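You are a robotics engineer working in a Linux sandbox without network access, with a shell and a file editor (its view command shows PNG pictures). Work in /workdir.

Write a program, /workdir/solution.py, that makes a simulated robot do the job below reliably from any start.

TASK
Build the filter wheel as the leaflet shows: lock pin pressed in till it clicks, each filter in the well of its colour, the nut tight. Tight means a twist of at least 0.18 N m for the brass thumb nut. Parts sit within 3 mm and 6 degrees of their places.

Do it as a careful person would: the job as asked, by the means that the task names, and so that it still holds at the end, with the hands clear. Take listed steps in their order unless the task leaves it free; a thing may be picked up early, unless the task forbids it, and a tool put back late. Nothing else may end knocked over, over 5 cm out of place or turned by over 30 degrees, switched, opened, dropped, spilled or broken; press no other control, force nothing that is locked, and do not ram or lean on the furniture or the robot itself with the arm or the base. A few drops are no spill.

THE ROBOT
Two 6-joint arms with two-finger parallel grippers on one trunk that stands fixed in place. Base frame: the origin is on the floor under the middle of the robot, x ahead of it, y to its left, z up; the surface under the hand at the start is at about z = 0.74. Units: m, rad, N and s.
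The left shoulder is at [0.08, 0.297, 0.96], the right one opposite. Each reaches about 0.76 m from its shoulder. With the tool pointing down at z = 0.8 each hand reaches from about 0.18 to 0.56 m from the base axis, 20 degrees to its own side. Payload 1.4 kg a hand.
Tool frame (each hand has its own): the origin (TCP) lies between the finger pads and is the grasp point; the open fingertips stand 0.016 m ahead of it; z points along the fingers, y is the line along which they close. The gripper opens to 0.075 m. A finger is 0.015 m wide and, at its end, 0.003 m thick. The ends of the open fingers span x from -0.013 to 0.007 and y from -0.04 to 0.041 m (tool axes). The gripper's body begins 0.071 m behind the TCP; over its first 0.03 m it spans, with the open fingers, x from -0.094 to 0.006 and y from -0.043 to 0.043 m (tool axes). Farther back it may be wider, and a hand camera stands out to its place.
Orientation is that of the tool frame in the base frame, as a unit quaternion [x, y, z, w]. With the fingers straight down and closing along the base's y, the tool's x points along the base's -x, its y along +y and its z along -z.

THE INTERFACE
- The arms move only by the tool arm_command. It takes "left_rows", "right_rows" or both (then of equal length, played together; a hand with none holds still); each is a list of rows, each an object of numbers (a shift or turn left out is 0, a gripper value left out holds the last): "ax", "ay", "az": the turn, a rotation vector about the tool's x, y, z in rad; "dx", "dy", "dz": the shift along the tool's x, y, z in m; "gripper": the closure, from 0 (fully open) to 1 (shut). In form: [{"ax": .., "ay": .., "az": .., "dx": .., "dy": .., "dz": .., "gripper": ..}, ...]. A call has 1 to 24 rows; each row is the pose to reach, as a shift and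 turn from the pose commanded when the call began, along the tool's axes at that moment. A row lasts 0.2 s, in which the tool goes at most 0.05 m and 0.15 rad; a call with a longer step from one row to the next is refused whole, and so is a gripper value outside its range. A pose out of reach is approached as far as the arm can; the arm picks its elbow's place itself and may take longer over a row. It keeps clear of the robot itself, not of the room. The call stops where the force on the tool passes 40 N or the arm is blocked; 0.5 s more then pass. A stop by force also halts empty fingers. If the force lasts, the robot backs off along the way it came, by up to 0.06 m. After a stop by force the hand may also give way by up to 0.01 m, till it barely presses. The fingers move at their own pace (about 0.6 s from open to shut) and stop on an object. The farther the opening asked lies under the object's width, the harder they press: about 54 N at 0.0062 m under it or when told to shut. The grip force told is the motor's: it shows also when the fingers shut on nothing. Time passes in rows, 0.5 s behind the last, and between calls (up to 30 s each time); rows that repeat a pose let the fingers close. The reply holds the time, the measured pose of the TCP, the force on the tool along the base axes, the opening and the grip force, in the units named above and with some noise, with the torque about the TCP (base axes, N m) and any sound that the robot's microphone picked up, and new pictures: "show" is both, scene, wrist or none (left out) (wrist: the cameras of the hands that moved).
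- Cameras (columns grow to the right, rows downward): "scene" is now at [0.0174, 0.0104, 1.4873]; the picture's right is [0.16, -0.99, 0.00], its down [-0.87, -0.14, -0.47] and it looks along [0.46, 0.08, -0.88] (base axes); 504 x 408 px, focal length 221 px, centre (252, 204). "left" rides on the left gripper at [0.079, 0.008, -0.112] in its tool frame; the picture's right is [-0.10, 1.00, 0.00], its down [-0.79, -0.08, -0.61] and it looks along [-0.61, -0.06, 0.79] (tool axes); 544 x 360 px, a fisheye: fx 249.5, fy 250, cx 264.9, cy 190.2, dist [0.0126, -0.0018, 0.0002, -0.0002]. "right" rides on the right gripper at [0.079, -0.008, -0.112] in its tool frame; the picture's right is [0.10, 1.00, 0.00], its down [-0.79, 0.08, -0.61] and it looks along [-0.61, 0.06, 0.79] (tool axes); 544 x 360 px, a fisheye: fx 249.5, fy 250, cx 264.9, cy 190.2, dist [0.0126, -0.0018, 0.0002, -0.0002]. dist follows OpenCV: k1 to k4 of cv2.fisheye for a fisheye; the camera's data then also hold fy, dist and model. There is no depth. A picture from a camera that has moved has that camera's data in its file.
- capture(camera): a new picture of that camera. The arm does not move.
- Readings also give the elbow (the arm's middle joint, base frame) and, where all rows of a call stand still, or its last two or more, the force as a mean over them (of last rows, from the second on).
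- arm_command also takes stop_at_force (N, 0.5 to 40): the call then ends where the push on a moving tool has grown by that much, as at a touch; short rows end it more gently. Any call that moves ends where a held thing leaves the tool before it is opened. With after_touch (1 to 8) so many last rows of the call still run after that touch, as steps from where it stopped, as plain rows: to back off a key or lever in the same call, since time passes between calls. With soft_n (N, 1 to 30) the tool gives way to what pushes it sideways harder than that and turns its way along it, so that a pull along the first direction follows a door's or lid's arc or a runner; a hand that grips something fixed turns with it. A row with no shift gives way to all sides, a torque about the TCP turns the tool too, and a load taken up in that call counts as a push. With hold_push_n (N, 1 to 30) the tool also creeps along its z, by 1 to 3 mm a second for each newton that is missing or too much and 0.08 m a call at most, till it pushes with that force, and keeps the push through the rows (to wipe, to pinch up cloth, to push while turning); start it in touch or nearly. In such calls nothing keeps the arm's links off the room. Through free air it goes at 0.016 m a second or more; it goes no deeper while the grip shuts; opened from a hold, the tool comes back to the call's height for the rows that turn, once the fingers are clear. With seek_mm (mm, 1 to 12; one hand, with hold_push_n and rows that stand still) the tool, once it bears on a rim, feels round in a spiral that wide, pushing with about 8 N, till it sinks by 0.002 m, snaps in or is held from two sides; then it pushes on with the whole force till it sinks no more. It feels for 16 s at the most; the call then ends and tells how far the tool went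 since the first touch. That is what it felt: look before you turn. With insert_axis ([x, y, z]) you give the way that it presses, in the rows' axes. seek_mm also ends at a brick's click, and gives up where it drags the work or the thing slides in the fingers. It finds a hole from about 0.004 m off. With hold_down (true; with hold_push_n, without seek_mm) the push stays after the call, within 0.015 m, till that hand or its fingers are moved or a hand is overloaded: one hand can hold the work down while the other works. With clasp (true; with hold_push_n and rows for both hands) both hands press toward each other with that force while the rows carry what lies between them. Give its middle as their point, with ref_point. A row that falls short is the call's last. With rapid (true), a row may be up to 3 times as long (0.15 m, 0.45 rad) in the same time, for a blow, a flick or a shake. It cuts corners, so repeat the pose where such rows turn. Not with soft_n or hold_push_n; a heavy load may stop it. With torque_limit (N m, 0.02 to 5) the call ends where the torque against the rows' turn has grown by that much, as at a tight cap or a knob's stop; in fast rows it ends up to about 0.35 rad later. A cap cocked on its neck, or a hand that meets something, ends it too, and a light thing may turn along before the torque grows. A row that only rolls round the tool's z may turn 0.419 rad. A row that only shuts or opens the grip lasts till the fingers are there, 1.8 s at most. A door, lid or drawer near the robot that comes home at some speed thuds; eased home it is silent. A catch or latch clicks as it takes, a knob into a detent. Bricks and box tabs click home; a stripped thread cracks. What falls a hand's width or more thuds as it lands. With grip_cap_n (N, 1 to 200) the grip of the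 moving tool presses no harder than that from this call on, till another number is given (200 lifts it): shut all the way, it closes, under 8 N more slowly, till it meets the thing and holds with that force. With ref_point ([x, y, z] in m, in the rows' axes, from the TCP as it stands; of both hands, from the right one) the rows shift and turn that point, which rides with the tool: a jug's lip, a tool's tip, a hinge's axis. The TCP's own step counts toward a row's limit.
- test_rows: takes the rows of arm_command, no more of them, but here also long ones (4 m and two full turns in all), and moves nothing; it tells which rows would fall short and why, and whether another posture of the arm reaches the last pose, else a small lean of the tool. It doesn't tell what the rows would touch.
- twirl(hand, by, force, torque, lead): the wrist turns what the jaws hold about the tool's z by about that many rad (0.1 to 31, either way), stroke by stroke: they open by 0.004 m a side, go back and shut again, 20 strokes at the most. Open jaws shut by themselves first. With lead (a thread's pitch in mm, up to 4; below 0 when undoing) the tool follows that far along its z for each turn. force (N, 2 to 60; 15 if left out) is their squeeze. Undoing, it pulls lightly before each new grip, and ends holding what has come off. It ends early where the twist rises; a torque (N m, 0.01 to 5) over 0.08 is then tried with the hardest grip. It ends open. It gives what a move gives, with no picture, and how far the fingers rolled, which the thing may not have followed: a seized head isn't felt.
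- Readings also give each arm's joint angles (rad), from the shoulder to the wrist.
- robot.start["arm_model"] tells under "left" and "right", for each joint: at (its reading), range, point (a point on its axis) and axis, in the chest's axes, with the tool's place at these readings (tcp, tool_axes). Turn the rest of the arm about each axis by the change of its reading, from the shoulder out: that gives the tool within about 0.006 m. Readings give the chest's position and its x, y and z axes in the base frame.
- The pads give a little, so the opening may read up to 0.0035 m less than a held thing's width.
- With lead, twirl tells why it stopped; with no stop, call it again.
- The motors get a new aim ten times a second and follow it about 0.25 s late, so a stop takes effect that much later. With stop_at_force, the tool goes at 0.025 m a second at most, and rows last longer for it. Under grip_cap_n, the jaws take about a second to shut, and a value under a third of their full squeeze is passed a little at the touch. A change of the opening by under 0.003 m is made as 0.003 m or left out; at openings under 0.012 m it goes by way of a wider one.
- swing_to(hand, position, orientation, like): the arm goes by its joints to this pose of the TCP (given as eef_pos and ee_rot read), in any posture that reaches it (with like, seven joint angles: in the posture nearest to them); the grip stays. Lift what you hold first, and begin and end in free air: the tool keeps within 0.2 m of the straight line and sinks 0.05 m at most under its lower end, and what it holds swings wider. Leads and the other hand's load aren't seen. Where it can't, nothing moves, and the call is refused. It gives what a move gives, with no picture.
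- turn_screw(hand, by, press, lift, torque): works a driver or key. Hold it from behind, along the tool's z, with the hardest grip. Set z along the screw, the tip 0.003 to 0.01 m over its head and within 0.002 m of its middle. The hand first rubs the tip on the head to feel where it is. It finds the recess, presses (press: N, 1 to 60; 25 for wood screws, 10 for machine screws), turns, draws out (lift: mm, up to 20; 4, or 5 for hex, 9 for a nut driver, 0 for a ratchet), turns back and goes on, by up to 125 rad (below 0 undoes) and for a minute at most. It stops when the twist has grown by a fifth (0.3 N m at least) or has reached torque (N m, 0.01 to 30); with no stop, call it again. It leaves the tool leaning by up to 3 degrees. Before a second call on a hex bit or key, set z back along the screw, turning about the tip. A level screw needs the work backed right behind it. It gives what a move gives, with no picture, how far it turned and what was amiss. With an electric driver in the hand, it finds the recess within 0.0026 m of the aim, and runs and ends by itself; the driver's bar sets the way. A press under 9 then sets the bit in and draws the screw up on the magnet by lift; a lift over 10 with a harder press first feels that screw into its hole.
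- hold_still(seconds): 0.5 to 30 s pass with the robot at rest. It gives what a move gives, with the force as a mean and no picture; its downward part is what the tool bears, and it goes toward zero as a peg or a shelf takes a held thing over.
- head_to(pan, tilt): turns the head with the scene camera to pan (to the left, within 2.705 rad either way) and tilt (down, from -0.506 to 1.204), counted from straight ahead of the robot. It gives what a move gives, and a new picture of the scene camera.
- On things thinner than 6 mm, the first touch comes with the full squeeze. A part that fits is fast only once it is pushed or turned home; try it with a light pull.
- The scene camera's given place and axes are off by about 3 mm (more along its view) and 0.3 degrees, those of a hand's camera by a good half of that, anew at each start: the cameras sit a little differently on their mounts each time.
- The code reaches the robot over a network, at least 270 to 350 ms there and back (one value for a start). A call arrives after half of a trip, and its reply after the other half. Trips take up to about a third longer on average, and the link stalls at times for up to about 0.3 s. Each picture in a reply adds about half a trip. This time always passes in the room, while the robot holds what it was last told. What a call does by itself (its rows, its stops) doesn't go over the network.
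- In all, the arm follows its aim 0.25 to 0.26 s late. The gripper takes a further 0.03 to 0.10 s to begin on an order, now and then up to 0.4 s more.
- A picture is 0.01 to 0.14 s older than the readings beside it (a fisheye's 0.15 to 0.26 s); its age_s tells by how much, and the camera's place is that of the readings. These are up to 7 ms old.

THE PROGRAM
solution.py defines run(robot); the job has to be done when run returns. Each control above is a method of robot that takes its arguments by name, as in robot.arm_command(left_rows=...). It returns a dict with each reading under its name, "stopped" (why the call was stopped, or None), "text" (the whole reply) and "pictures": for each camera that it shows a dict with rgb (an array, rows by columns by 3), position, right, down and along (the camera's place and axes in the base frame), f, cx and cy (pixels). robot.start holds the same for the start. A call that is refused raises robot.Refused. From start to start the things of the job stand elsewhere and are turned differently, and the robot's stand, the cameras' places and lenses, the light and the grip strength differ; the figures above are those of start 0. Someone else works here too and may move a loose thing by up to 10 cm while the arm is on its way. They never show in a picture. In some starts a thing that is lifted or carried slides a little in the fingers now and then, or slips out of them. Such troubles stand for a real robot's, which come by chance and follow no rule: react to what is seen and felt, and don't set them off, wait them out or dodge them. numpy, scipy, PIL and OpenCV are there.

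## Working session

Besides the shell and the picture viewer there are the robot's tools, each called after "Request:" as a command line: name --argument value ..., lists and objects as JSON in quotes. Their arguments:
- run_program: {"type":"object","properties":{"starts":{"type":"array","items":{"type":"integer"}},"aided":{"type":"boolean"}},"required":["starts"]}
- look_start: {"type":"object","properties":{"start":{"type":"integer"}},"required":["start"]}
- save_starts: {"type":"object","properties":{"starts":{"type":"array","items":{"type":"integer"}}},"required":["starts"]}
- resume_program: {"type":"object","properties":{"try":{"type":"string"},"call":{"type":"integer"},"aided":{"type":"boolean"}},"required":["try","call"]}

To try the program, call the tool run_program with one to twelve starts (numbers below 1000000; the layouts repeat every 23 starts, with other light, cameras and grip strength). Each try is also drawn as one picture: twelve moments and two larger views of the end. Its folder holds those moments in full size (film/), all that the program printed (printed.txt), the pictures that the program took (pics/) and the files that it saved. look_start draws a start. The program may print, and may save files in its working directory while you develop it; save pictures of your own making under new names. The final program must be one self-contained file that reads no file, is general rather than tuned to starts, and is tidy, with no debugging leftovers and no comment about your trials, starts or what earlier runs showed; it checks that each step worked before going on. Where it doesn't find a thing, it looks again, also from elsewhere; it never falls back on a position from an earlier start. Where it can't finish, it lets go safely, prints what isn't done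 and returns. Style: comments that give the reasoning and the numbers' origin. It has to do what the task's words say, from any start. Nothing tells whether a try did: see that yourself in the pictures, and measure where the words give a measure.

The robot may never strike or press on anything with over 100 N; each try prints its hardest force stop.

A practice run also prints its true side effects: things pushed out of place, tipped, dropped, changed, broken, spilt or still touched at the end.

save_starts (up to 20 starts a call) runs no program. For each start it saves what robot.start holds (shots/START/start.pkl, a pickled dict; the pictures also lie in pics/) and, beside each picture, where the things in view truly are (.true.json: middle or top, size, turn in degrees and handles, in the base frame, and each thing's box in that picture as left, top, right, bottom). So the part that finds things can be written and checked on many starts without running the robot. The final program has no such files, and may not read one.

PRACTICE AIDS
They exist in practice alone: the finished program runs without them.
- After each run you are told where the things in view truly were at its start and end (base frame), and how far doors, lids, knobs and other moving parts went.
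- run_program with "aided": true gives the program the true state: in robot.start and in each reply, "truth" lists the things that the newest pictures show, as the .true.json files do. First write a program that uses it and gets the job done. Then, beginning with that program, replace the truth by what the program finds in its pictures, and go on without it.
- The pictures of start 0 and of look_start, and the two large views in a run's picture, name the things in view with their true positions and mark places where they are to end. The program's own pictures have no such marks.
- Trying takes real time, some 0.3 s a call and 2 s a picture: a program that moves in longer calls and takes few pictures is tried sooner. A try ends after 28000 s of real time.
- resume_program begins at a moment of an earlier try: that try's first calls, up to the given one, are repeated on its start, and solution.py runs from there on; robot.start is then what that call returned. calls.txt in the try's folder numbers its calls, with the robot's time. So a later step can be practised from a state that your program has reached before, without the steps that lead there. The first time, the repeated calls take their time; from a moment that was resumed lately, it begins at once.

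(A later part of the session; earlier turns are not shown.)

```bash
cd /workdir && sed -n 420,600p src/c_vision.py; cat src/d_arm.py
```

```text
            rays = view.rays(view.project(np.array([*place[:2], height])) + shifts[tops][order])
            return zip(agreement[tops][order], eye + rays * (height - eye[2]) / rays[:, 2:])

        # A part looks much the same over a tile that is a quarter of its distance wide.
        tile = 0.25 * np.linalg.norm(np.r_[(low + high) / 2, height] - eye)
        counts = np.ceil((high - low) / tile).astype(int)
        rough = []
        for index in np.ndindex(*counts):
            place = low + (np.array(index) + 0.5) * (high - low) / counts
            drawn = [d for d in (template(place, yaw) for yaw in yaws[::3]) if d is not None]
            drawn = [d for d in drawn if d[0].shape == drawn[0][0].shape]
            if drawn:
                blend = drawn[0][0], np.mean([d[1] for d in drawn], 0), np.max([d[2] for d in drawn], 0)
                scale = np.abs(view.slopes(np.array([[*place, height]]))[0, :, :2]).sum(1).max()
                rough += [(score, spot) for score, spot in peaks(place, blend, 0.55 * tile * scale, 3)
                          if np.all((spot[:2] > low) & (spot[:2] < high))]
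        found, tried = [], []
        for _, spot in sorted(rough, key=lambda entry: -entry[0]):
            if len(tried) < (3 if len(yaws) > 1 else 6) and all(
                    np.linalg.norm(spot - old) > part.span for old in tried):
                tried.append(spot)
                drawn = [(template(spot, yaw, around), yaw) for yaw in yaws]
                fits = [Find(score, np.r_[place[:2], level], yaw, tilt) for d, yaw in drawn if d and d[3] > 0.4
                        for score, place in peaks(spot, d, 0.12 * np.ptp(d[0][0, :, 0]) + 2, 1)]
                found += [max(fits, key=lambda fit: fit.score)] if fits else []
        # It has to lie clear of the other things, and on top of something.
        return sorted((find for find in found
                       if self.room(np.r_[find.place[:2], height][None], part, *self.riders(part))[0] > 2 * MM
                       and (not level or self.room((find.place + top)[None], part)[0] < 8 * MM)),
                      key=lambda find: -find.score)

    def riders(self, part):
        return [body for body in self.parts.values() if body.parent is part and body.known]

    def search(self, view, part, centre, reach):
        """Look for a part around a point, also fallen over or lying on the lamp; best Find first."""
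        tilts = dict(lamp=[0], turret=[0], keeper=[0], holder=[0], pin=[90], collar=[0, 90], diffuser=[0, 90],
                     washer=[0, 90]).get(part.name, [0, 90, 180])
        lamp, places = self.parts['lamp'], [(0.0, centre[:2] - reach, centre[:2] + reach)]
        if lamp.known and part is not lamp:
            low = np.maximum(centre[:2] - reach, lamp.pose()[0][:2] - 0.11)
            high = np.minimum(centre[:2] + reach, lamp.pose()[0][:2] + 0.11)
            levels = [38 * MM] + [level for name, level in (('turret', 59 * MM), ('keeper', 74 * MM))
                                  if self.parts[name].parent is lamp]
            places += [(level, low, high) for level in levels if np.all(high > low)]
        return sorted((find for (level, low, high), tilt in itertools.product(places, tilts)
                       for find in self.candidates(view, part, low, high, tilt * DEG, level)),
                      key=lambda find: -find.score)

    def find_table_edge(self, view):
        """The table's front edge is the step from dark to bright that runs along the base's y."""
        x, y = np.meshgrid(np.arange(0.12, 0.5, 0.002), np.arange(-0.25, 0.45, 0.01))
        ground = sample(view.light, view.project(np.dstack([x, y, np.full_like(x, TABLE)])))
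        profile = np.median(np.minimum(ground.mean(2), 1.0), axis=0)
        edge = x[0, 2 + np.argmax(profile[4:] - profile[:-4])]
        self.lay(self.parts['floor'], np.array([edge + 5 * MM, 0, 0]), 0)

    def survey(self, view):
        """Find the parts not yet known anywhere within the arms' reach."""
        if not self.parts['floor'].known:
            self.find_table_edge(view)
        low, high = np.array([self.parts['floor'].p[0] - 0.01, -0.5]), np.array([0.85, 0.75])
        for name in ('lamp', 'turret', 'leaflet'):
            part = self.parts[name]
            found = [] if part.known else self.candidates(view, part, low, high)
            self.offers[name] = found
            if found and found[0].score > (0.25 if name == 'leaflet' else 0.45):
                self.lay(part, *found[0][1:])
        # The small parts resemble each other, so the spots are shared out among them as a whole.
        wanted = [part for part in self.parts.values() if not part.known and part.span < 0.06]
        spots, offers = [], {}
        for i, part in enumerate(wanted):
            self.offers[part.name] = self.candidates(view, part, low, high, 90 * DEG * (part.name == 'pin'))
            for find in self.offers[part.name]:
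                if find.score > 0.45:
                    near = [j for j, spot in enumerate(spots) if np.linalg.norm(spot - find.place) < 16 * MM]
                    spots += [] if near else [find.place]
                    offers.setdefault((i, near[0] if near else len(spots) - 1), find)
        worth = np.zeros((len(wanted), len(spots)))
        for pair, find in offers.items():
            worth[pair] = find.score ** 3
        for pair in zip(*linear_sum_assignment(-worth)):
            if pair in offers:
                self.lay(wanted[pair[0]], *offers[pair][1:])
        return self.observe(view)

    def room(self, points, *apart):
        """How far each point is from the nearest known thing, those named left out."""
        room = np.full(len(points), np.inf)
        centre = points.mean(0)
        extent = np.linalg.norm(points - centre, axis=1).max()
        for body, p, R in self.scene():
            near = np.linalg.norm(p + R @ body.middle - centre) < body.span + extent + 0.05
            if near and body not in apart and body.name != 'floor':
                local = (points - p) @ R
                room = np.minimum(room, np.min([solid.gap(local) for solid in body.solids], axis=0))
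        return room

    def clearance(self, p, R, spheres, *apart):
        """Least distance of spheres on a tool with this pose from the table and what is on it."""
        points = p + spheres[:, :3] @ R.T
        room = np.minimum(self.room(points, *apart), points[:, 2] - self.table.pose()[0][2])
        return np.min(room - spheres[:, 3])

    def observe(self, view):
        """Bring the belief into line with a picture.

        Gives each part's agreement with it, for the parts that should be in plain view."""
        belief, scene = self.belief, self.scene(view)
        agreements, spotted = {}, {}
        for k, (body, p, R) in enumerate(scene):
            drawn = None if body.name in ('hand', 'floor', 'leaflet') else view.template(scene, k)
            if drawn is None or drawn[3] < 0.3:
                continue
            centre = (p + R @ body.middle)[None]
            H = view.sensitivity(body, np.repeat(centre, 2, 0), view.slopes(centre)[0])
            free = H[:, body.slot] * body.loose
            sigma = np.sqrt(np.linalg.eigvalsh(H @ belief.P @ H.T)[-1])
            agreement, shifts = view.match(*drawn[:3], min(3 * sigma + 0.5 * np.linalg.norm(free) + 4, 70))
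            best = np.unravel_index(agreement.argmax(), agreement.shape)
            agreements[body.name] = agreement[best]
            if agreement[best] > 0.5:
                step = shifts[0, 1, 0] - shifts[0, 0, 0]
                spotted[body] = H, shifts[best], 0.6 * step + 0.1 * np.linalg.norm(shifts[best]) + 0.3
        self.sort_out(spotted)
        prior = belief.x.copy()
        if spotted:
            H, miss, sigma = (np.concatenate([entry[i] * np.ones((2, 1) if i == 0 else 2)
                                              for entry in spotted.values()]) for i in range(3))
            belief.solve(prior, H, miss, sigma ** -2.0)
        bodies = list(spotted) + [thing[0] for thing in scene if thing[0].name == 'hand']
        P = belief.P
        for reaches in ((5, 3.5), (2.5, 2, 1.5)):
            scene, outlines, self.tags = self.scene(view), {}, {}
            for k, (body, _, _) in enumerate(scene):
                if body in bodies:
                    view.tags = []
                    outline = view.edges(scene, k)
                    if len(outline[0]) >= 6:
                        outlines[body], self.tags[body] = outline, view.tags
            for reach in reaches if outlines else ():
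                rows, self.last = [], {}
                for body, outline in outlines.items():
                    H, miss, trust = view.measure(body, *outline, reach)
                    self.last[body] = outline, miss, trust
                    # The errors along one outline hang together: it counts as 12 to 30 points.
                    share = min(1, (30 if body.span > 0.06 else 12) / len(miss))
                    rows.append((H, miss, share * trust / (0.3 ** 2 + (0.9 * miss / reach) ** 2)))
                P = belief.solve(prior, *map(np.concatenate, zip(*rows)))
        belief.P = P
        return agreements

    def sort_out(self, spotted):
        """A part found where the others don't allow it has been moved: free its place."""
        freed = []
        while spotted:
            bodies = list(spotted)
            H = np.vstack([spotted[body][0] for body in bodies])
            miss = np.concatenate([spotted[body][1] for body in bodies])
            noise = np.repeat([spotted[body][2] ** 2 for body in bodies], 2)
            inverse = np.linalg.inv(H @ self.belief.P @ H.T + np.diag(noise))
            pull = (inverse @ miss).reshape(-1, 2)
            odd = [v @ np.linalg.solve(inverse[2 * i:2 * i + 2, 2 * i:2 * i + 2], v) for i, v in enumerate(pull)]
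            if max(odd) < 11:       # chi-square with two degrees of freedom, 99.6 %
                return
            body = bodies[int(np.argmax(odd))]
            if body in freed:
                del spotted[body]
            else:
                freed.append(body)
                self.belief.loosen(body.slot, body.loose)



# ---------------------------------------------------------------- moving an arm

def hull(opening):
    """Spheres (x, y, z, radius) that trace the outside of a hand, in the tool's axes."""
    half, spheres = opening / 2 / MM, []
    for z in (16.8, 13.8, 8, 1, -6, -14, -23, -33, -45, -57):
        thick = max(5.7 - 0.176 * z, 3.1 - 0.412 * z)
        back = 6 if z > 14 else 0.895 * z - 19.3
        for x in np.linspace(back, 6.6, 2 + int((6.6 - back) / 9)):
            spheres += [(x, s * y, z, 0) for s in (-1, 1) for y in (half, half + thick)]
    # The body as the task gives it; behind it the camera on its bracket, and the wrist.
    spheres += itertools.product(np.linspace(-82, -6, 5), np.linspace(-33, 33, 4), (-83, -103), [14])
    spheres += [(x, y, z, r) for x, z, r in ((82, -114, 24), (50, -125, 22), (20, -125, 22)) for y in (-8, 8)]
    spheres += [(-44, 0, z, 55) for z in (-150, -190, -230)]
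    return np.array(spheres) * MM


class Arm:
    """Drives one hand. The poses that it is given are true ones, as the belief has them."""

    def __init__(self, robot, world, side):
        self.robot, self.world, self.side = robot, world, side
        self.hand = world.hands[side]
        self.chain = self.hand.chain
        self.aim = self.hand.q.copy()       # the commanded pose, as joint angles
        self.held, self.parked = None, False
        self.reply, self.view, self.seen = None, None, {}

    def take(self, reply):
        self.reply = reply
        self.hand.read(reply, None if reply['stopped'] else self.aim)
        if reply['stopped']:
            self.aim = self.hand.q.copy()
        if self.held:
            if self.hand.opening < GRIPS[self.held.name].width - 6 * MM:
                raise Lost(self.let_go())
            self.world.belief.loosen(self.held.slot, 0.1 * self.held.loose)
        picture = (reply.get('pictures') or {}).get(self.side)
        if picture:
            self.view = View(picture, self.hand.camera)
            self.seen = self.world.observe(self.view)

    def let_go(self):
        """The part in the hand stays behind, about where it is now."""
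        part, self.held = self.held, None
        part.loose = spreads(4, 4, 8, 4)
        part.attach(self.world.table, 0.4 * part.loose)
        return part

    def send(self, path, opening=None, look=False, **options):
        """Play a list of joint vectors, one a row. Tells whether they were played to the end."""
        # A fisheye picture is up to 0.26 s old and the arm 0.26 s late: two rows let it settle.
        path, self.parked = list(path) + [path[-1]] * 2 * look, False
        for first in range(0, len(path), 24):
            p, R = self.chain.forward(self.aim)[:2]
            rows = []
            for q in path[first:first + 24]:
                place, axes = self.chain.forward(q)[:2]
                step = np.r_[(place - p) @ R, rotvec(R.T @ axes)]
                rows.append(dict(zip(('dx', 'dy', 'dz', 'ax', 'ay', 'az'), step.tolist())))
            if opening is not None:
                rows[0]['gripper'] = float(np.clip(1 - opening / 0.075, 0, 1))
            show = {'show': 'wrist'} if look and first + 24 >= len(path) else {}
            reply = self.robot.arm_command(**{self.side + '_rows': rows}, **show, **options)
            self.aim = q
            self.take(reply)
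            if reply['stopped']:
                if 'torque_limit' in options:
                    return False
                raise Trouble(reply['stopped'])
        return True

    def stay(self, opening=None, look=False):
        """Stand still; four rows give the fingers the time to move."""
        self.send([self.aim] * (1 if opening is None else 4), opening, look)

    def anchor(self):
        """In free air: make the commanded pose known again, by naming it outright."""
        aim = np.clip(self.hand.q, self.chain.low + 0.01, self.chain.high - 0.01)
        p, R = self.chain.forward(aim)[:2]
        reply = self.robot.swing_to(hand=self.side, position=p.tolist(), like=np.insert(aim, 2, 0).tolist(),
                                    orientation=Rotation.from_matrix(R).as_quat().tolist())
        self.aim = aim
        self.take(reply)

    def pushing(self, q, force):
        """The aim that makes the soft joints push with this force on something that holds them at q."""
        return q + force @ self.chain.forward(q)[2][:3] / Chain.STIFF

    def joints(self, p, R):
        """The aim for a pose, with the weight of a held part made up for."""
        q = self.hand.joints_for(p, R)[0]
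        q = self.pushing(q, GRIPS[self.held.name].weight * EZ) if self.held else q
        return np.clip(q, self.chain.low + 0.01, self.chain.high - 0.01)

    def paced(self, corners, stride):
        """Rows from the aim through these joint vectors, none longer than stride. They start and
        end slowly: after an abrupt stop the soft arm overshoots by a quarter of its last step."""
        corners = np.array([self.aim, *corners])
        poses = [self.chain.forward(q)[:2] for q in corners]
        # A row may turn three times as many rad as it may go metres.
        costs = [max(np.linalg.norm(b[0] - a[0]), np.linalg.norm(rotvec(a[1].T @ b[1])) / 3) + 1e-9
                 for a, b in zip(poses, poses[1:])]
        way, count = np.r_[0, np.cumsum(costs)], 4 + int(sum(costs) / stride) + int(min(sum(costs) / 0.03, 4))
        steps = np.minimum.reduce([np.arange(count) + 0.5, np.arange(count)[::-1] + 0.5, np.full(count, 4)])
        marks = way[-1] * np.cumsum(steps) / steps.sum()
        return list(np.array([np.interp(marks, way, column) for column in corners.T]).T)

    def straight(self, start, end):
        (p, R), turn = start, rotvec(end[1] @ start[1].T)
        count = 1 + int(max(np.linalg.norm(end[0] - p) / 0.02, np.linalg.norm(turn) / 0.08))
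        return [self.joints(p + (end[0] - p) * k, rot(turn * k) @ R) for k in np.linspace(0, 1, count + 1)[1:]]

    def line(self, p, R, stride=0.025):
        return self.paced(self.straight(self.hand.pose(), (p, R)), stride)

    def easing(self, p, R):
        """Rows that end right at a pose: a shake that dies away leaves no joint stuck short of it."""
        rows = self.line(p, R)
        rows += [rows[-1]] * 9
        return rows[:-13] + [q + 2 * Chain.STICK * (-1) ** k * (1 - k / 12) for k, q in enumerate(rows[-13:])]

    def rise(self, height, **options):
        p, R = self.hand.pose()
        self.send(self.line(p + height * EZ, R), **options)

    def bulk(self, opening):
        """Spheres around the hand and what it holds."""
        spheres = hull(opening)
        if self.held:
            p, R = self.held.local()
            rims = np.array([solid.at + polar(solid.radius, angle, z) for solid in self.held.solids
                             for z in (solid.low, solid.high) for angle in np.arange(0, 360, 30) * DEG])
            spheres = np.vstack([spheres, np.c_[p + rims @ R.T, np.zeros(len(rims))]])
        return spheres

    def travel(self, p, R, opening=None, look=False):
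        """Rise, go round the shoulder, and come down. A part is carried no higher than it takes to
        clear things, so that it would not fall far; an empty hand keeps more distance."""
        world, start = self.world, self.hand.pose()
        spheres = self.bulk(max(self.hand.opening, opening or 0))
        margin = (22 if self.held else 45) * MM
        floor = TABLE + (0.2 if not world.parts['lamp'].known else 0.03 if self.held else 0.08)
        first, last = self.joints(*start), self.joints(p, R)
        shares = np.linspace(0, 1, 2 + int(np.abs(last - first).max() / 0.04))
        places, turns = zip(*[self.hand.pose_at(first + k * (last - first)) for k in shares])
        places, apart = np.array(places), [self.held] if self.held else []
        for place, axes in zip(places, turns):
            place[2] = max(min(start[0][2], p[2]), floor - np.min(spheres[:, :3] @ axes[2] - spheres[:, 3]))
            while place[2] < TABLE + 0.3 and world.clearance(place, axes, spheres, *apart) < margin:
                place[2] += 5 * MM
        # Climb ahead of time, by 15 mm a step, and from and to the two ends.
        heights = np.r_[max(places[0, 2], start[0][2]), places[1:-1, 2], max(places[-1, 2], p[2])]
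        steps = np.abs(np.arange(len(shares))[:, None] - np.arange(len(shares)))
        places[:, 2] = np.max(heights - 15 * MM * np.maximum(steps - 1, 0), axis=1)
        if places[0, 2] > start[0][2] + 4 * MM:
            self.rise(places[0, 2] - start[0][2])
        descend = places[-1, 2] > p[2] + 2 * MM
        self.send(self.paced([self.joints(*pose) for pose in zip(places[1:], turns[1:])], 0.035),
                  opening, look and not descend)
        if descend:
            self.send(self.line(p, R), look=look)

    def park(self):
        """Swing out to the arm's own side, out of the head camera's view of the table."""
        if not self.parked:
            away = 50 * DEG * np.sign(self.chain.shoulder[1])
            self.travel(self.chain.shoulder * [1, 1, 0] + polar(0.27, away, 1.0), attitude(away, 0))
            self.parked = True

    def vantage(self, point, distance, aside):
        """A pose from which the camera has a point in the middle of its picture, or None."""
        yaw = heading(point - self.chain.shoulder) + aside
        for lean, back in itertools.product(np.arange(-10, 41, 10) * DEG, (1, 1.25, 1.5)):
            R = attitude(yaw, lean)
            p = point - R @ (self.hand.lens_at + back * distance * self.hand.lens_axes[:, 2])
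            if self.hand.joints_for(p, R)[1] > 0.1 and self.world.clearance(p, R, hull(0.075)) > 0.03:
                return p, R
        return None
```

```bash
cd /workdir && cat src/e_plan.py
```

```text
# ---------------------------------------------------------------- choosing a grip
#
# Every part is round, and the jaws close across its axis. So a part keeps its slant to the
# fingers while it is carried: to tilt it, the hand leans differently at the two ends of the way.

PLAY = 5 * MM       # between each open finger and the part
TIPS = np.array([[6.6, 0, 16.8], [-6.9, 0, 13.8]]) * MM     # the corners of a finger's end
# Farther over, the gripper's body or the camera would meet the table.
LEANS = np.array([-44, -41, -35, -25, -12, 0, 10, 20, 30, 40, 44, 46, 48, 50, 52]) * DEG
YAWS = np.arange(-180, 180, 10) * DEG

# A way for a part to rest: the middle of its gripped length, its tilt for a hand with one of these
# yaws, and how far below that middle the fingers may go.
Rest = namedtuple('Rest', 'middle tilt yaws depth')
Leg = namedtuple('Leg', 'merit arm hold start start_yaw end end_yaw')


def rests(name, middle, axis):
    """The ways to describe a part with this axis: a tilted one can be taken from either end."""
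    tilt = np.arccos(np.clip(axis[2], -1, 1))
    if np.sin(tilt) < 0.2:
        ways = [(np.pi * (axis[2] < 0), YAWS)]
    else:
        ways = [(tilt, [heading(-axis)]), (-tilt, [heading(axis)])]
    depth = underside(name, ways[0][0]) - (max(GRIPS[name].clear, 1.5 * MM) if tilt < 1 else 1.5 * MM)
    return [Rest(middle, tilt, yaws, depth) for tilt, yaws in ways]


def hold_for(name, slant, *ends):
    """The part's middle and axis in the tool's axes, where the pads overlap it most."""
    R, grip = attitude(0, slant), GRIPS[name]
    ahead, up = np.meshgrid(np.arange(-25, 25, 0.5), np.arange(-25, 25, 0.5))
    places = np.c_[ahead.ravel(), 0 * up.ravel(), up.ravel()] * MM
    for end in ends:
        vertical = rot(end.tilt * EY) @ EZ
        places = places[places @ vertical + np.min(TIPS @ R.T @ vertical) > -end.depth - 1e-6]
    touch = np.outer(np.linspace(-0.5, 0.5, 9), (grip.high - grip.low) * EZ)
    x, _, z = np.moveaxis((touch - places[:, None]) @ R / MM, 2, 0)
    inside = np.minimum.reduce([6.6 - x, 15 + 0.217 * x - 0.976 * z, 14.4 + 0.745 * x - 0.667 * z, (z + 20) / 2])
    return -places[np.argmax(np.tanh(inside / 4).sum(1))] @ R, EZ @ R


def tool_pose(hold, middle, axis, yaw):
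    """The pose in which a tool with this yaw has its part at this middle, with this axis."""
    def triad(first, across):
        normal = unit(np.cross(first, across))
        return np.array([first, normal, np.cross(first, normal)])

    R = triad(axis, polar(1, yaw + np.pi / 2)).T @ triad(hold[1], EY)
    return middle - R @ hold[0], R


class Planner:
    """Finds the next leg of a part's way to its seat."""

    GOOD = 1.2      # merit of a leg with some room and some reach to spare at both ends

    def __init__(self, arms, part):
        self.arms, self.part, self.world = arms, part, arms[0].world
        self.holds, self.stances = {}, {}

    def merit(self, arm, hold, middle, axis, yaw):
        """How well an arm can stand at the part, and rise from it; None if it cannot."""
        p, R = tool_pose(hold, middle, axis, yaw)
        margin = arm.hand.joints_for(p, R)[1]
        margin = min(margin, arm.hand.joints_for(p + 0.04 * EZ, R)[1]) if margin > 0 else margin
        if margin > 0.02:
            room = self.world.clearance(p, R, hull(GRIPS[self.part.name].width + 2 * PLAY), self.part)
            if room > 0:
                off = abs(wrap(yaw - heading(middle - arm.chain.shoulder)))
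                return 0.6 * np.sqrt(min(margin / 0.4, 1)) + np.sqrt(min(room / (7 * MM), 1)) - 0.1 * off
        return None

    def stance(self, arm, hold, rest):
        """(merit, yaw) of the best way to stand at a rest, or None."""
        key = arm.side, *hold[0], *hold[1], *rest.middle, rest.tilt, *rest.yaws
        if key not in self.stances:
            options = [(self.merit(arm, hold, rest.middle, axis_of(yaw, rest.tilt), yaw), yaw) for yaw in rest.yaws]
            self.stances[key] = max((option for option in options if option[0] is not None), default=None)
        return self.stances[key]

    def leg(self, starts, ends):
        """The best way to carry the part in one grip, or None."""
        options = []
        for arm, start, end, lean in itertools.product(self.arms, starts, ends, LEANS):
            last = wrap(lean - start.tilt + end.tilt)
            if LEANS[0] - 1e-6 < last < LEANS[-1] + 1e-6:
                key = lean, start.tilt, end.tilt, start.depth, end.depth
                if key not in self.holds:
                    self.holds[key] = hold_for(self.part.name, lean - start.tilt, start, end)
                hold = self.holds[key]
                here = self.stance(arm, hold, start)
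                there = here and self.stance(arm, hold, end)
                if there:
                    merit = here[0] + there[0] - (abs(lean) + abs(last)) / 2
                    options.append(Leg(merit, arm, hold, start, here[1], end, there[1]))
        return max(options, key=lambda leg: leg.merit, default=None)

    def sweep(self, rest):
        """For turning a seated part: arm, hold, and the widest range of yaw that a hand can cover."""
        options, axis = [], EZ
        for arm, lean in itertools.product(self.arms, np.arange(0, 41, 10) * DEG):
            hold = hold_for(self.part.name, lean, rest)
            yaws = heading(rest.middle - arm.chain.shoulder) + np.arange(-120, 121, 5) * DEG
            for good, run in itertools.groupby(yaws, lambda yaw: (self.merit(arm, hold, rest.middle, axis, yaw) or 0) > 0.7):
                run = list(run)
                if good and len(run) > 4:
                    options.append((run[-1] - run[0] - 2 * lean, arm, hold, run[0], run[-1]))
        if not options:
            raise Trouble('no hand can turn the ' + self.part.name)
        return max(options, key=lambda option: option[0])[1:]

    def spots(self, near):
        """Free places on the table, those that both arms reach with ease first."""
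        span = max(solid.radius for solid in self.part.solids)
        edge, top = self.world.parts['floor'].pose()[0][0], self.world.table.pose()[0][2]
        grid = np.array([(x, y, top + 5 * MM) for x in np.arange(edge + span + 0.03, 0.6, 0.02)
                         for y in np.arange(-0.3, 0.55, 0.02)])
        room = np.array([self.world.room(point[None], self.part)[0] for point in grid]) - span
        cost = 0.3 * np.linalg.norm(grid - near, axis=1) + grid[:, 0] - 4 * np.minimum(room, 0.045)
        chosen = []
        for point in grid[room > 0.022][np.argsort(cost[room > 0.022])]:
            if all(np.linalg.norm(point - old) > 0.06 for old in chosen):
                chosen.append(point)
                yield point - 5 * MM * EZ

    def route(self, seat):
        """The first leg toward the seat: right there if it can be, else to a spot on the table
        where the other arm or another grip can take over."""
        name, axis = self.part.name, self.part.pose()[1][:, 2]
        starts = rests(name, self.part.point(waist(name)), axis)
        direct = self.leg(starts, [seat])
        if direct and direct.merit > self.GOOD:
            return direct
        axes = [] if name == 'pin' else [EZ] if axis[2] > -0.5 else [-EZ]
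        if name == 'pin' or axis[2] < 0.5:
            axes += [polar(1, yaw) for yaw in YAWS[::2]]
        options = [(direct.merit + 0.3, direct)] if direct else []
        for spot in itertools.islice(self.spots((starts[0].middle + seat.middle) / 2), 12):
            for way in axes:
                stops = rests(name, spot + underside(name, np.arccos(way[2])) * EZ, way)
                first = self.leg(starts, stops)
                second = first and self.leg(stops, [seat])
                if second:
                    options.append((min(first.merit, second.merit), first))
                elif first:     # no further from there yet, but nearer the robot or more upright
                    gain = way[2] - axis[2] + 4 * (starts[0].middle[0] - spot[0])
                    options += [(gain + 0.1 * first.merit - 10, first)] if gain > 0.3 else []
            if options and max(option[0] for option in options) > self.GOOD + 0.3:
                break
        return max(options, key=lambda option: option[0], default=(0, None))[1]

    def slide(self, seat):
        """For a part that no hand can grip where it lies: an arm, its tool's axes, and the shift
        by which a shut fingertip can draw the part to where it can be gripped; or None.

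        Rolled so that the camera is at its side, a hand reaches 3 cm farther and clears more."""
        name, world, spheres = self.part.name, self.world, hull(0)
        middle, axis = self.part.point(waist(name)), self.part.pose()[1][:, 2]
        top, span = crown(self.part), max(solid.radius for solid in self.part.solids)

        def room(arm, R, shift):
            p = top + shift - R @ lowest(spheres, R)
            if min(arm.hand.joints_for(p + up * EZ, R)[1] for up in (0, 0.04)) < 0.02:
                return -1
            return world.clearance(p, R, spheres, self.part)

        ways = []
        for arm, yaw, lean, roll in itertools.product(self.arms, (-20, 0, 20), range(15, 65, 5), range(-120, 121, 30)):
            R = attitude(heading(top - arm.chain.shoulder) + yaw * DEG, lean * DEG) @ rot(roll * DEG * EZ)
            ways.append((min(room(arm, R, 0), 12 * MM) - 1e-4 * lean, arm, R))
        ways = sorted((way for way in ways if way[0] > -3 * MM), key=lambda way: -way[0])[:25]
        for length, yaw in itertools.product((0.04, 0.07, 0.1, 0.14) if ways else (), YAWS[::2]):
            line = np.outer(np.linspace(0.2, 1, 5), polar(length, yaw))
            if line[-1, 0] < 0.5 * length and world.room(middle + line, self.part).min() > span + 4 * MM:
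                stops = rests(name, middle + line[-1], axis)
                nearest = [next(self.spots(middle), middle)[:2], middle[2]]
                leg = self.leg(stops, [seat]) or self.leg(stops, rests(name, np.hstack(nearest), axis))
                for _, arm, R in ways if leg and leg.merit > self.GOOD else ():
                    if min(room(arm, R, shift) for shift in line) > 2 * MM:
                        return arm, R, line[-1]
        return None


def crown(part):
    """The middle of a resting part's top."""
    tilt = np.arccos(np.clip(part.pose()[1][2, 2], -1, 1))
    return part.point(waist(part.name)) + underside(part.name, np.pi - tilt) * EZ


def lowest(spheres, R):
    """The lowest point of the fingers' ends, in the tool's axes."""
    ends = spheres[spheres[:, 2] > 13 * MM, :3]
    heights = ends @ R[2]
    return ends[heights < heights.min() + 0.5 * MM].mean(0)
```

```bash
cd /workdir && cat src/f_job.py
```

```text
# ---------------------------------------------------------------- the job

# In the leaflet's order: where each part's underside belongs, in the lamp's axes, and the heights
# above that (mm) at which it has to pass a rim: the stud's end at 104 mm, the spindle's shoulder
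# and the turret's hub at 86, the window's rim, the tab, and the wells' rings.
SEATS = {'collar': (38 * MM * EZ, (66, 48)),
         'diffuser': (WINDOW, (3,)),
         'turret': (52 * MM * EZ, (52, 34)),
         'pin': (SOCKET + 4 * MM * EZ, (14,)),
         **{name: (well + 56.2 * MM * EZ, (4.8,)) for name, well in WELLS.items()},
         'keeper': (72 * MM * EZ, (14,)),
         'washer': (87 * MM * EZ, (17,)),
         'nut': (102.5 * MM * EZ, (1.5,))}      # where it meets the thread
NUT_HOME = 97 * MM
# The lead-ins take a part from about 2 mm off. If it stays on a rim, it is tried that far aside.
DODGES = [np.zeros(3)] * 2 + [polar(2 * MM, angle * DEG) for angle in (0, 180, 90, 270)]


class Job:
    def __init__(self, robot):
        self.robot, self.world = robot, World(robot.start)
        self.arms = [Arm(robot, self.world, side) for side in ('left', 'right')]
        self.arm, self.parts = self.arms[0], self.world.parts
        self.lamp, self.done = self.parts['lamp'], []

    def use(self, arm):
        """One arm works at a time; the other waits at its side."""
        for other in self.arms:
            if other is not arm:
                other.park()
        self.arm = arm
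        return arm

    # ------------------------------------------------------------ finding things

    def overview(self, pan=0.15, tilt=1.0):
        self.use(None)
        return self.world.head_view(self.robot.head_to(pan=pan, tilt=tilt)['pictures']['scene'])

    def peer(self, point, distance, aside=0.0):
        """Look at a point with the nearer hand's camera; None if neither can."""
        for arm in sorted(self.arms, key=lambda arm: np.linalg.norm(point - arm.chain.shoulder)):
            pose = arm.vantage(point, distance, aside)
            if pose:
                self.use(arm).travel(*pose, opening=0.075, look=True)
                return arm.view
        return None

    def lookouts(self, near):
        """(view, centre, reach) for a search: around a point, then with the head, then all over."""
        top, edge = self.world.table.pose()[0][2], self.parts['floor'].pose()[0][0]
        if near is not None:
            near = np.r_[near[:2], top]
            yield self.peer(near, 0.33), near, 0.13
        yield self.overview(), np.array([0.55, 0.1, top]), np.array([0.55 - edge, 0.6])
        for y, x in itertools.product((0.5, 0.28, 0.06, -0.16, -0.38), (edge + 0.1, edge + 0.32)):
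            yield self.peer(np.array([x, y, top]), 0.33), np.array([x, y, top]), 0.13

    def locate(self, part):
        """Search for a part, and make sure of each find from close by."""
        near = part.pose()[0] if part.known else None
        part.known, tried = False, []
        for view, centre, reach in self.lookouts(near):
            finds = self.world.search(view, part, centre, reach) if view else []
            for find in finds[:4]:
                if find.score > 0.45 and all(np.linalg.norm((find.place - old)[:2]) > 0.025 for old in tried):
                    tried.append(find.place)
                    if self.inspect(part, find):
                        return
        raise Trouble(f'the {part.name} is nowhere to be seen')

    def inspect(self, part, find):
        world, distance = self.world, 0.2 + part.span
        world.lay(part, *find[1:])
        point = part.point(part.middle)
        view = self.peer(point, distance)
        part.known = False
        finds = world.search(view, part, point, 0.04) if view else []
        if not finds or finds[0].score < 0.55:
            return False
        world.lay(part, *finds[0][1:])
        world.observe(view)
        if finds[0].tilt or finds[0].place[2]:      # one view leaves its height or its axis in doubt
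            for aside in (0.7, -0.7):
                self.peer(part.point(part.middle), distance, aside)
        return True

    def confirm(self, part):
        if self.arm.seen.get(part.name, 1) < 0.45:
            raise Lost(part)

    # ------------------------------------------------------------ carrying a part

    def seat(self, part):
        name = part.name
        return Rest(self.lamp.point(SEATS[name][0] + waist(name)), 0.0, YAWS, waist(name)[2] - GRIPS[name].clear)

    def offset(self, part):
        """From its seat to the part, in the lamp's axes."""
        return (part.point(waist(part.name)) - self.seat(part).middle) @ self.lamp.pose()[1]

    def clamp(self, part, stand):
        """Bring the open fingers to the pose that stand() gives, and shut them on the part."""
        arm = self.arm
        arm.send(arm.easing(*stand()), look=True)
        miss = stand()[0] - arm.hand.pose()[0]
        if np.linalg.norm(miss) > 2 * MM:
            arm.send(arm.easing(*stand()))
            if np.linalg.norm(stand()[0] - arm.hand.pose()[0]) > 4 * MM:
                raise Lost(part)
        arm.stay(opening=0)
        # The pads give by up to 3.5 mm.
        if not -4.5 * MM < arm.hand.opening - GRIPS[part.name].width < 1.5 * MM:
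            raise Lost(part)
        self.world.grasp(part, arm.hand)
        arm.held = part

    def pick(self, part, leg):
        arm, name = self.use(leg.arm), part.name

        def stand(up=0.0):
            axis, yaw = part.pose()[1][:, 2], leg.start_yaw
            if len(leg.start.yaws) == 1:
                yaw = heading(-axis * leg.start.tilt)
            p, R = tool_pose(leg.hold, part.point(waist(name)), axis_of(yaw, leg.start.tilt), yaw)
            return p + up * EZ, R

        arm.travel(*stand(0.06), opening=GRIPS[name].width + 2 * PLAY, look=True)
        self.confirm(part)
        if np.linalg.norm(part.point(waist(name)) - leg.start.middle) > 15 * MM:
            raise Trouble(f'the {name} needs another grip')
        arm.send(arm.line(*stand(0.025)), look=True)
        self.confirm(part)
        self.clamp(part, stand)
        arm.stay(look=True)
        arm.rise(0.03, look=True)

    def hold(self):
        """The held part's middle and axis in the tool's axes."""
        p, R = self.arm.held.local()
        return p + R @ waist(self.arm.held.name), R[:, 2]

    def lower(self, rows, p, R, force=2.5):
        """After these rows go on down to a pose, and bear on what is there."""
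        arm = self.arm
        end = arm.pushing(arm.joints(p, R), -force * EZ)
        count = 5 + int(np.linalg.norm(arm.chain.forward(end)[0] - arm.chain.forward(rows[-1])[0]) / 0.008)
        arm.send(rows + list(np.linspace(rows[-1], end, count + 1)[1:]), look=True)

    def release(self):
        """Slacken first: a tense arm would jump when the jaws open."""
        arm = self.arm
        arm.send(arm.paced([arm.hand.q], 0.02))
        part = arm.let_go()
        arm.stay(opening=GRIPS[part.name].width + 2 * PLAY)
        return part

    def set_down(self, rest, yaw):
        """Put the held part on the table."""
        arm, part = self.arm, self.arm.held

        def over(up):
            return tool_pose(self.hold(), rest.middle + up * EZ, axis_of(yaw, rest.tilt), yaw)

        arm.travel(*over(0.025), look=True)
        self.lower(arm.easing(*over(3 * MM)), *over(0), force=1.5)
        self.release()
        place = part.point(waist(part.name)) * [1, 1, 0]
        self.world.lay(part, place, heading(part.pose()[1][:, 0]) if rest.tilt == 0 else yaw, rest.tilt)
        arm.stay(look=True)
        arm.rise(0.05, look=True)

    def insert(self, part, yaw):
        """Thread the held part past each rim on the way to its seat."""
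        arm, gates = self.arm, np.array(SEATS[part.name][1]) * MM

        def over(up, aside=np.zeros(3)):
            return tool_pose(self.hold(), self.seat(part).middle + up * EZ + aside, EZ, yaw)

        arm.travel(*over(gates[0] + 0.022), look=True)
        self.confirm(self.lamp)
        for gate in gates:
            for dodge in DODGES:
                arm.send(arm.easing(*over(gate + 9 * MM, dodge)), look=True)
                self.confirm(self.lamp)
                self.lower(arm.easing(*over(gate + 0.5 * MM, dodge)), *over(max(gate - 6 * MM, 0), dodge))
                miss = self.offset(part)
                if miss[2] < max(gate - 2.4 * MM, 2.2 * MM) and np.linalg.norm(miss[:2]) < 2.6 * MM:
                    break
            else:
                raise Trouble(f'the {part.name} stays on a rim')
        if part.name == 'pin':
            self.press_pin()
        elif gates[-1] > 6 * MM:
            self.lower(arm.line(*over(2 * MM), stride=0.008), *over(0))

    def press_pin(self):
        """Push harder and harder, till the pin clicks; a call ends by itself at 40 N."""
        arm = self.arm
        for force in range(6, 37, 3):
            arm.send(arm.paced([arm.pushing(arm.hand.q, -force * EZ)], 0.02))
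            if 'heard' in arm.reply['text'] and 'snap' in arm.reply['text']:
                return
        arm.send(arm.paced([arm.hand.q], 0.02))
        raise Trouble('the pin does not click')

    def seated(self, part):
        miss = self.offset(part)
        return (self.arm.seen.get(part.name, 0) > 0.4 and np.linalg.norm(miss[:2]) < 2 * MM
                and abs(miss[2]) < 2.2 * MM and part.pose()[1][2, 2] > np.cos(6 * DEG))

    def fix(self, part, height=None):
        """A seated part is one with the lamp from now on; only the turret's turn matters."""
        place, spin = SEATS[part.name][0].copy(), heading(self.lamp.pose()[1].T @ part.pose()[1][:, 0])
        place[2] = height or place[2]
        part.loose = spreads(1, 1, 1, 2)
        part.put(self.lamp, place, rot(spin * EZ), spreads(0.3, 0.3, 0.2, 1))

    def slide(self, part, way):
        """Draw a part over the table with a fingertip on its top."""
        arm, R, shift = way
        tip = R @ lowest(hull(0), R)
        self.use(arm).travel(crown(part) - tip + 0.05 * EZ, R, opening=0.06, look=True)
        self.confirm(part)
        arm.send(arm.line(crown(part) - tip + 0.025 * EZ, R), look=True)
        self.confirm(part)
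        arm.stay(opening=0)
        p = crown(part) - tip
        self.lower(arm.easing(p + 3 * MM * EZ, R), p, R, force=4)
        part.known = False
        arm.send(arm.paced([arm.pushing(q, -4 * EZ) for q in arm.straight((p, R), (p + shift, R))], 0.006))
        part.p, part.known = part.p + (arm.hand.pose()[0] - p) * [1, 1, 0], True
        self.world.belief.loosen(part.slot, part.loose)
        arm.rise(0.04)
        arm.stay(opening=0.06, look=True)

    def bring(self, part):
        """Take a part one leg of its way. Tells whether it has reached its seat."""
        planner, seat = Planner(self.arms, part), self.seat(part)
        leg = planner.route(seat)
        if leg is None:
            way = planner.slide(seat)
            if way is None:
                raise Trouble(f'the {part.name} is out of reach')
            self.slide(part, way)
            return False
        self.pick(part, leg)
        if leg.end is not seat:
            self.set_down(leg.end, leg.end_yaw)
            return False
        self.insert(part, leg.end_yaw)
        self.release()
        self.arm.stay(look=True)
        self.arm.rise(0.045, look=True)
        if not self.seated(part):
            self.peer(seat.middle, 0.2)
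            if not self.seated(part):
                raise Trouble(f'the {part.name} does not sit right')
        self.fix(part)
        return True

    # ------------------------------------------------------------ turning a seated part

    def turner(self, part):
        """The range of yaw for turning a part about the spindle, and the pose for each yaw."""
        rest = self.seat(part)._replace(middle=part.point(waist(part.name)))
        arm, hold, low, high = Planner(self.arms, part).sweep(rest)
        self.use(arm)

        def stand(yaw, up=0.0):
            height = part.pose()[0][2] - self.lamp.pose()[0][2] if arm.held is None else self.height
            self.height = height
            return tool_pose(hold, self.lamp.point((height + up) * EZ + waist(part.name)), EZ, yaw)

        return low, high, stand

    def arc(self, stand, first, last, stride):
        yaws = np.linspace(first, last, 2 + int(abs(last - first) / 0.1))[1:]
        return self.arm.paced([self.arm.joints(*stand(yaw)) for yaw in yaws], stride)

    def align_turret(self):
        """Turn the turret by its hub till the tab's hole is over the socket: 0.4 degrees is 0.6 mm."""
        turret = self.parts['turret']

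        def miss():
            return -heading(self.lamp.pose()[1].T @ turret.pose()[1][:, 0])

        for _ in range(8):
            if abs(miss()) < 0.4 * DEG:
                return
            low, high, stand = self.turner(turret)
            arm, turn = self.arm, np.clip(miss(), low - high + 0.1, high - low - 0.1)
            yaw, last = (low + high - turn) / 2, abs(turn - miss()) < 1e-6
            arm.travel(*stand(yaw, 0.03), opening=GRIPS['turret'].width + 2 * PLAY, look=True)
            self.confirm(self.lamp)
            self.clamp(turret, lambda: stand(yaw))
            for _ in range(4):
                arm.send(self.arc(stand, yaw, yaw + turn, 0.025), look=True)
                yaw, turn = yaw + turn, miss()
                if not last or abs(turn) < 0.2 * DEG or abs(turn) > 0.1:
                    break
            self.fix(self.release())
            arm.rise(0.04, look=True)
        raise Trouble('the tab does not come over the socket')

    def tighten_nut(self):
        """Run the nut down, stroke by stroke, and tighten it.

        The wrist's friction reads as up to 0.1 N m, so a reading of 0.28 proves the 0.18 asked for.
        The aim is a reading of 0.36; at about 0.5 the pads would slip on the knurl."""
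        nut = self.parts['nut']
        low, high, stand = self.turner(nut)
        arm, opening, turned = self.arm, GRIPS['nut'].width + 2 * PLAY, 0.0
        arm.travel(*stand(high, 0.03), opening=opening, look=True)
        self.confirm(self.lamp)

        def twist():
            return arm.reply[arm.side + '_ft_torque'][2]

        # The thread has a pitch of 1 mm, so 5.5 turns are expected.
        while turned < 9 * 2 * np.pi:
            self.clamp(nut, lambda: stand(high))
            yaw, near = low + 0.3 * (high - low > 1), self.height < NUT_HOME + 1.5 * MM
            arm.send(self.arc(stand, high, yaw, 0.02 if near else 0.04), torque_limit=0.2)
            yaw = high + wrap(heading(arm.hand.pose()[1][:, 1]) - heading(stand((high + low) / 2)[1][:, 1])) - (high - low) / 2
            most = twist()
            if most > 0.13 or arm.reply['stopped']:
                for _ in range(8):
                    if most > 0.36 or yaw < low:
                        break
                    arm.send(self.arc(stand, yaw, yaw - 4 * DEG, 0.02))
                    yaw, most = yaw - 4 * DEG, max(most, twist())
            turned += high - yaw
            self.release()
            self.fix(nut, max(self.height - (high - yaw) / (2 * np.pi) * MM, NUT_HOME))
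            if most > 0.28:
                arm.rise(0.045, look=True)
                return
            arm.send(self.arc(stand, yaw, high, 0.04))
        raise Trouble('the nut does not get tight')

    # ------------------------------------------------------------ the whole

    def recover(self, trouble):
        """After a mishap: get the hand free and empty, and find what has gone astray."""
        arm = self.arm
        arm.send(arm.paced([arm.hand.q], 0.02))
        if not arm.held:
            arm.stay(opening=max(arm.hand.opening + 2 * PLAY, 0.04))
        arm.rise(0.04)
        if arm.held:
            planner = Planner([arm], arm.held)
            for spot, tilt in itertools.product(planner.spots(arm.hand.pose()[0]), (0, 90, -90, 180)):
                name = arm.held.name
                rest = Rest(spot + underside(name, abs(tilt) * DEG) * EZ, tilt * DEG, YAWS, 0)
                stance = (tilt or name != 'pin') and planner.stance(arm, self.hold(), rest)
                if stance:
                    self.set_down(rest, stance[1])
                    break
            else:
                raise Trouble('there is no place to put the part down')
        if isinstance(trouble, Lost):
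            self.locate(trouble.part)

    def persist(self, step, *arguments):
        """Repeat a step till it tells that it is done."""
        trouble, setbacks = None, 0
        for _ in range(14):
            try:
                if trouble:
                    self.recover(trouble)
                    trouble = None
                if step(*arguments) is not False:
                    return
            except Trouble as error:
                trouble, setbacks = error, setbacks + 1
                print('Setback:', error)
                if setbacks > 6:
                    break
        raise Trouble(str(trouble or 'it takes too many steps'))

    def fit(self, part):
        for needed in (self.lamp, part):
            if not needed.known:
                self.locate(needed)
        return self.bring(part)

    def build(self):
        if not self.lamp.known:
            self.world.survey(self.overview())
        for name in SEATS:
            if name not in self.done:
                self.persist(self.fit, self.parts[name])
                if name == 'turret':
                    self.persist(self.align_turret)
                if name == 'nut':
                    self.persist(self.tighten_nut)
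                self.done.append(name)
        self.use(None)


def run(robot):
    job = Job(robot)
    try:
        job.build()
    except Trouble as error:
        print('Not done:', ', '.join(name for name in SEATS if name not in job.done), '-', error)
```

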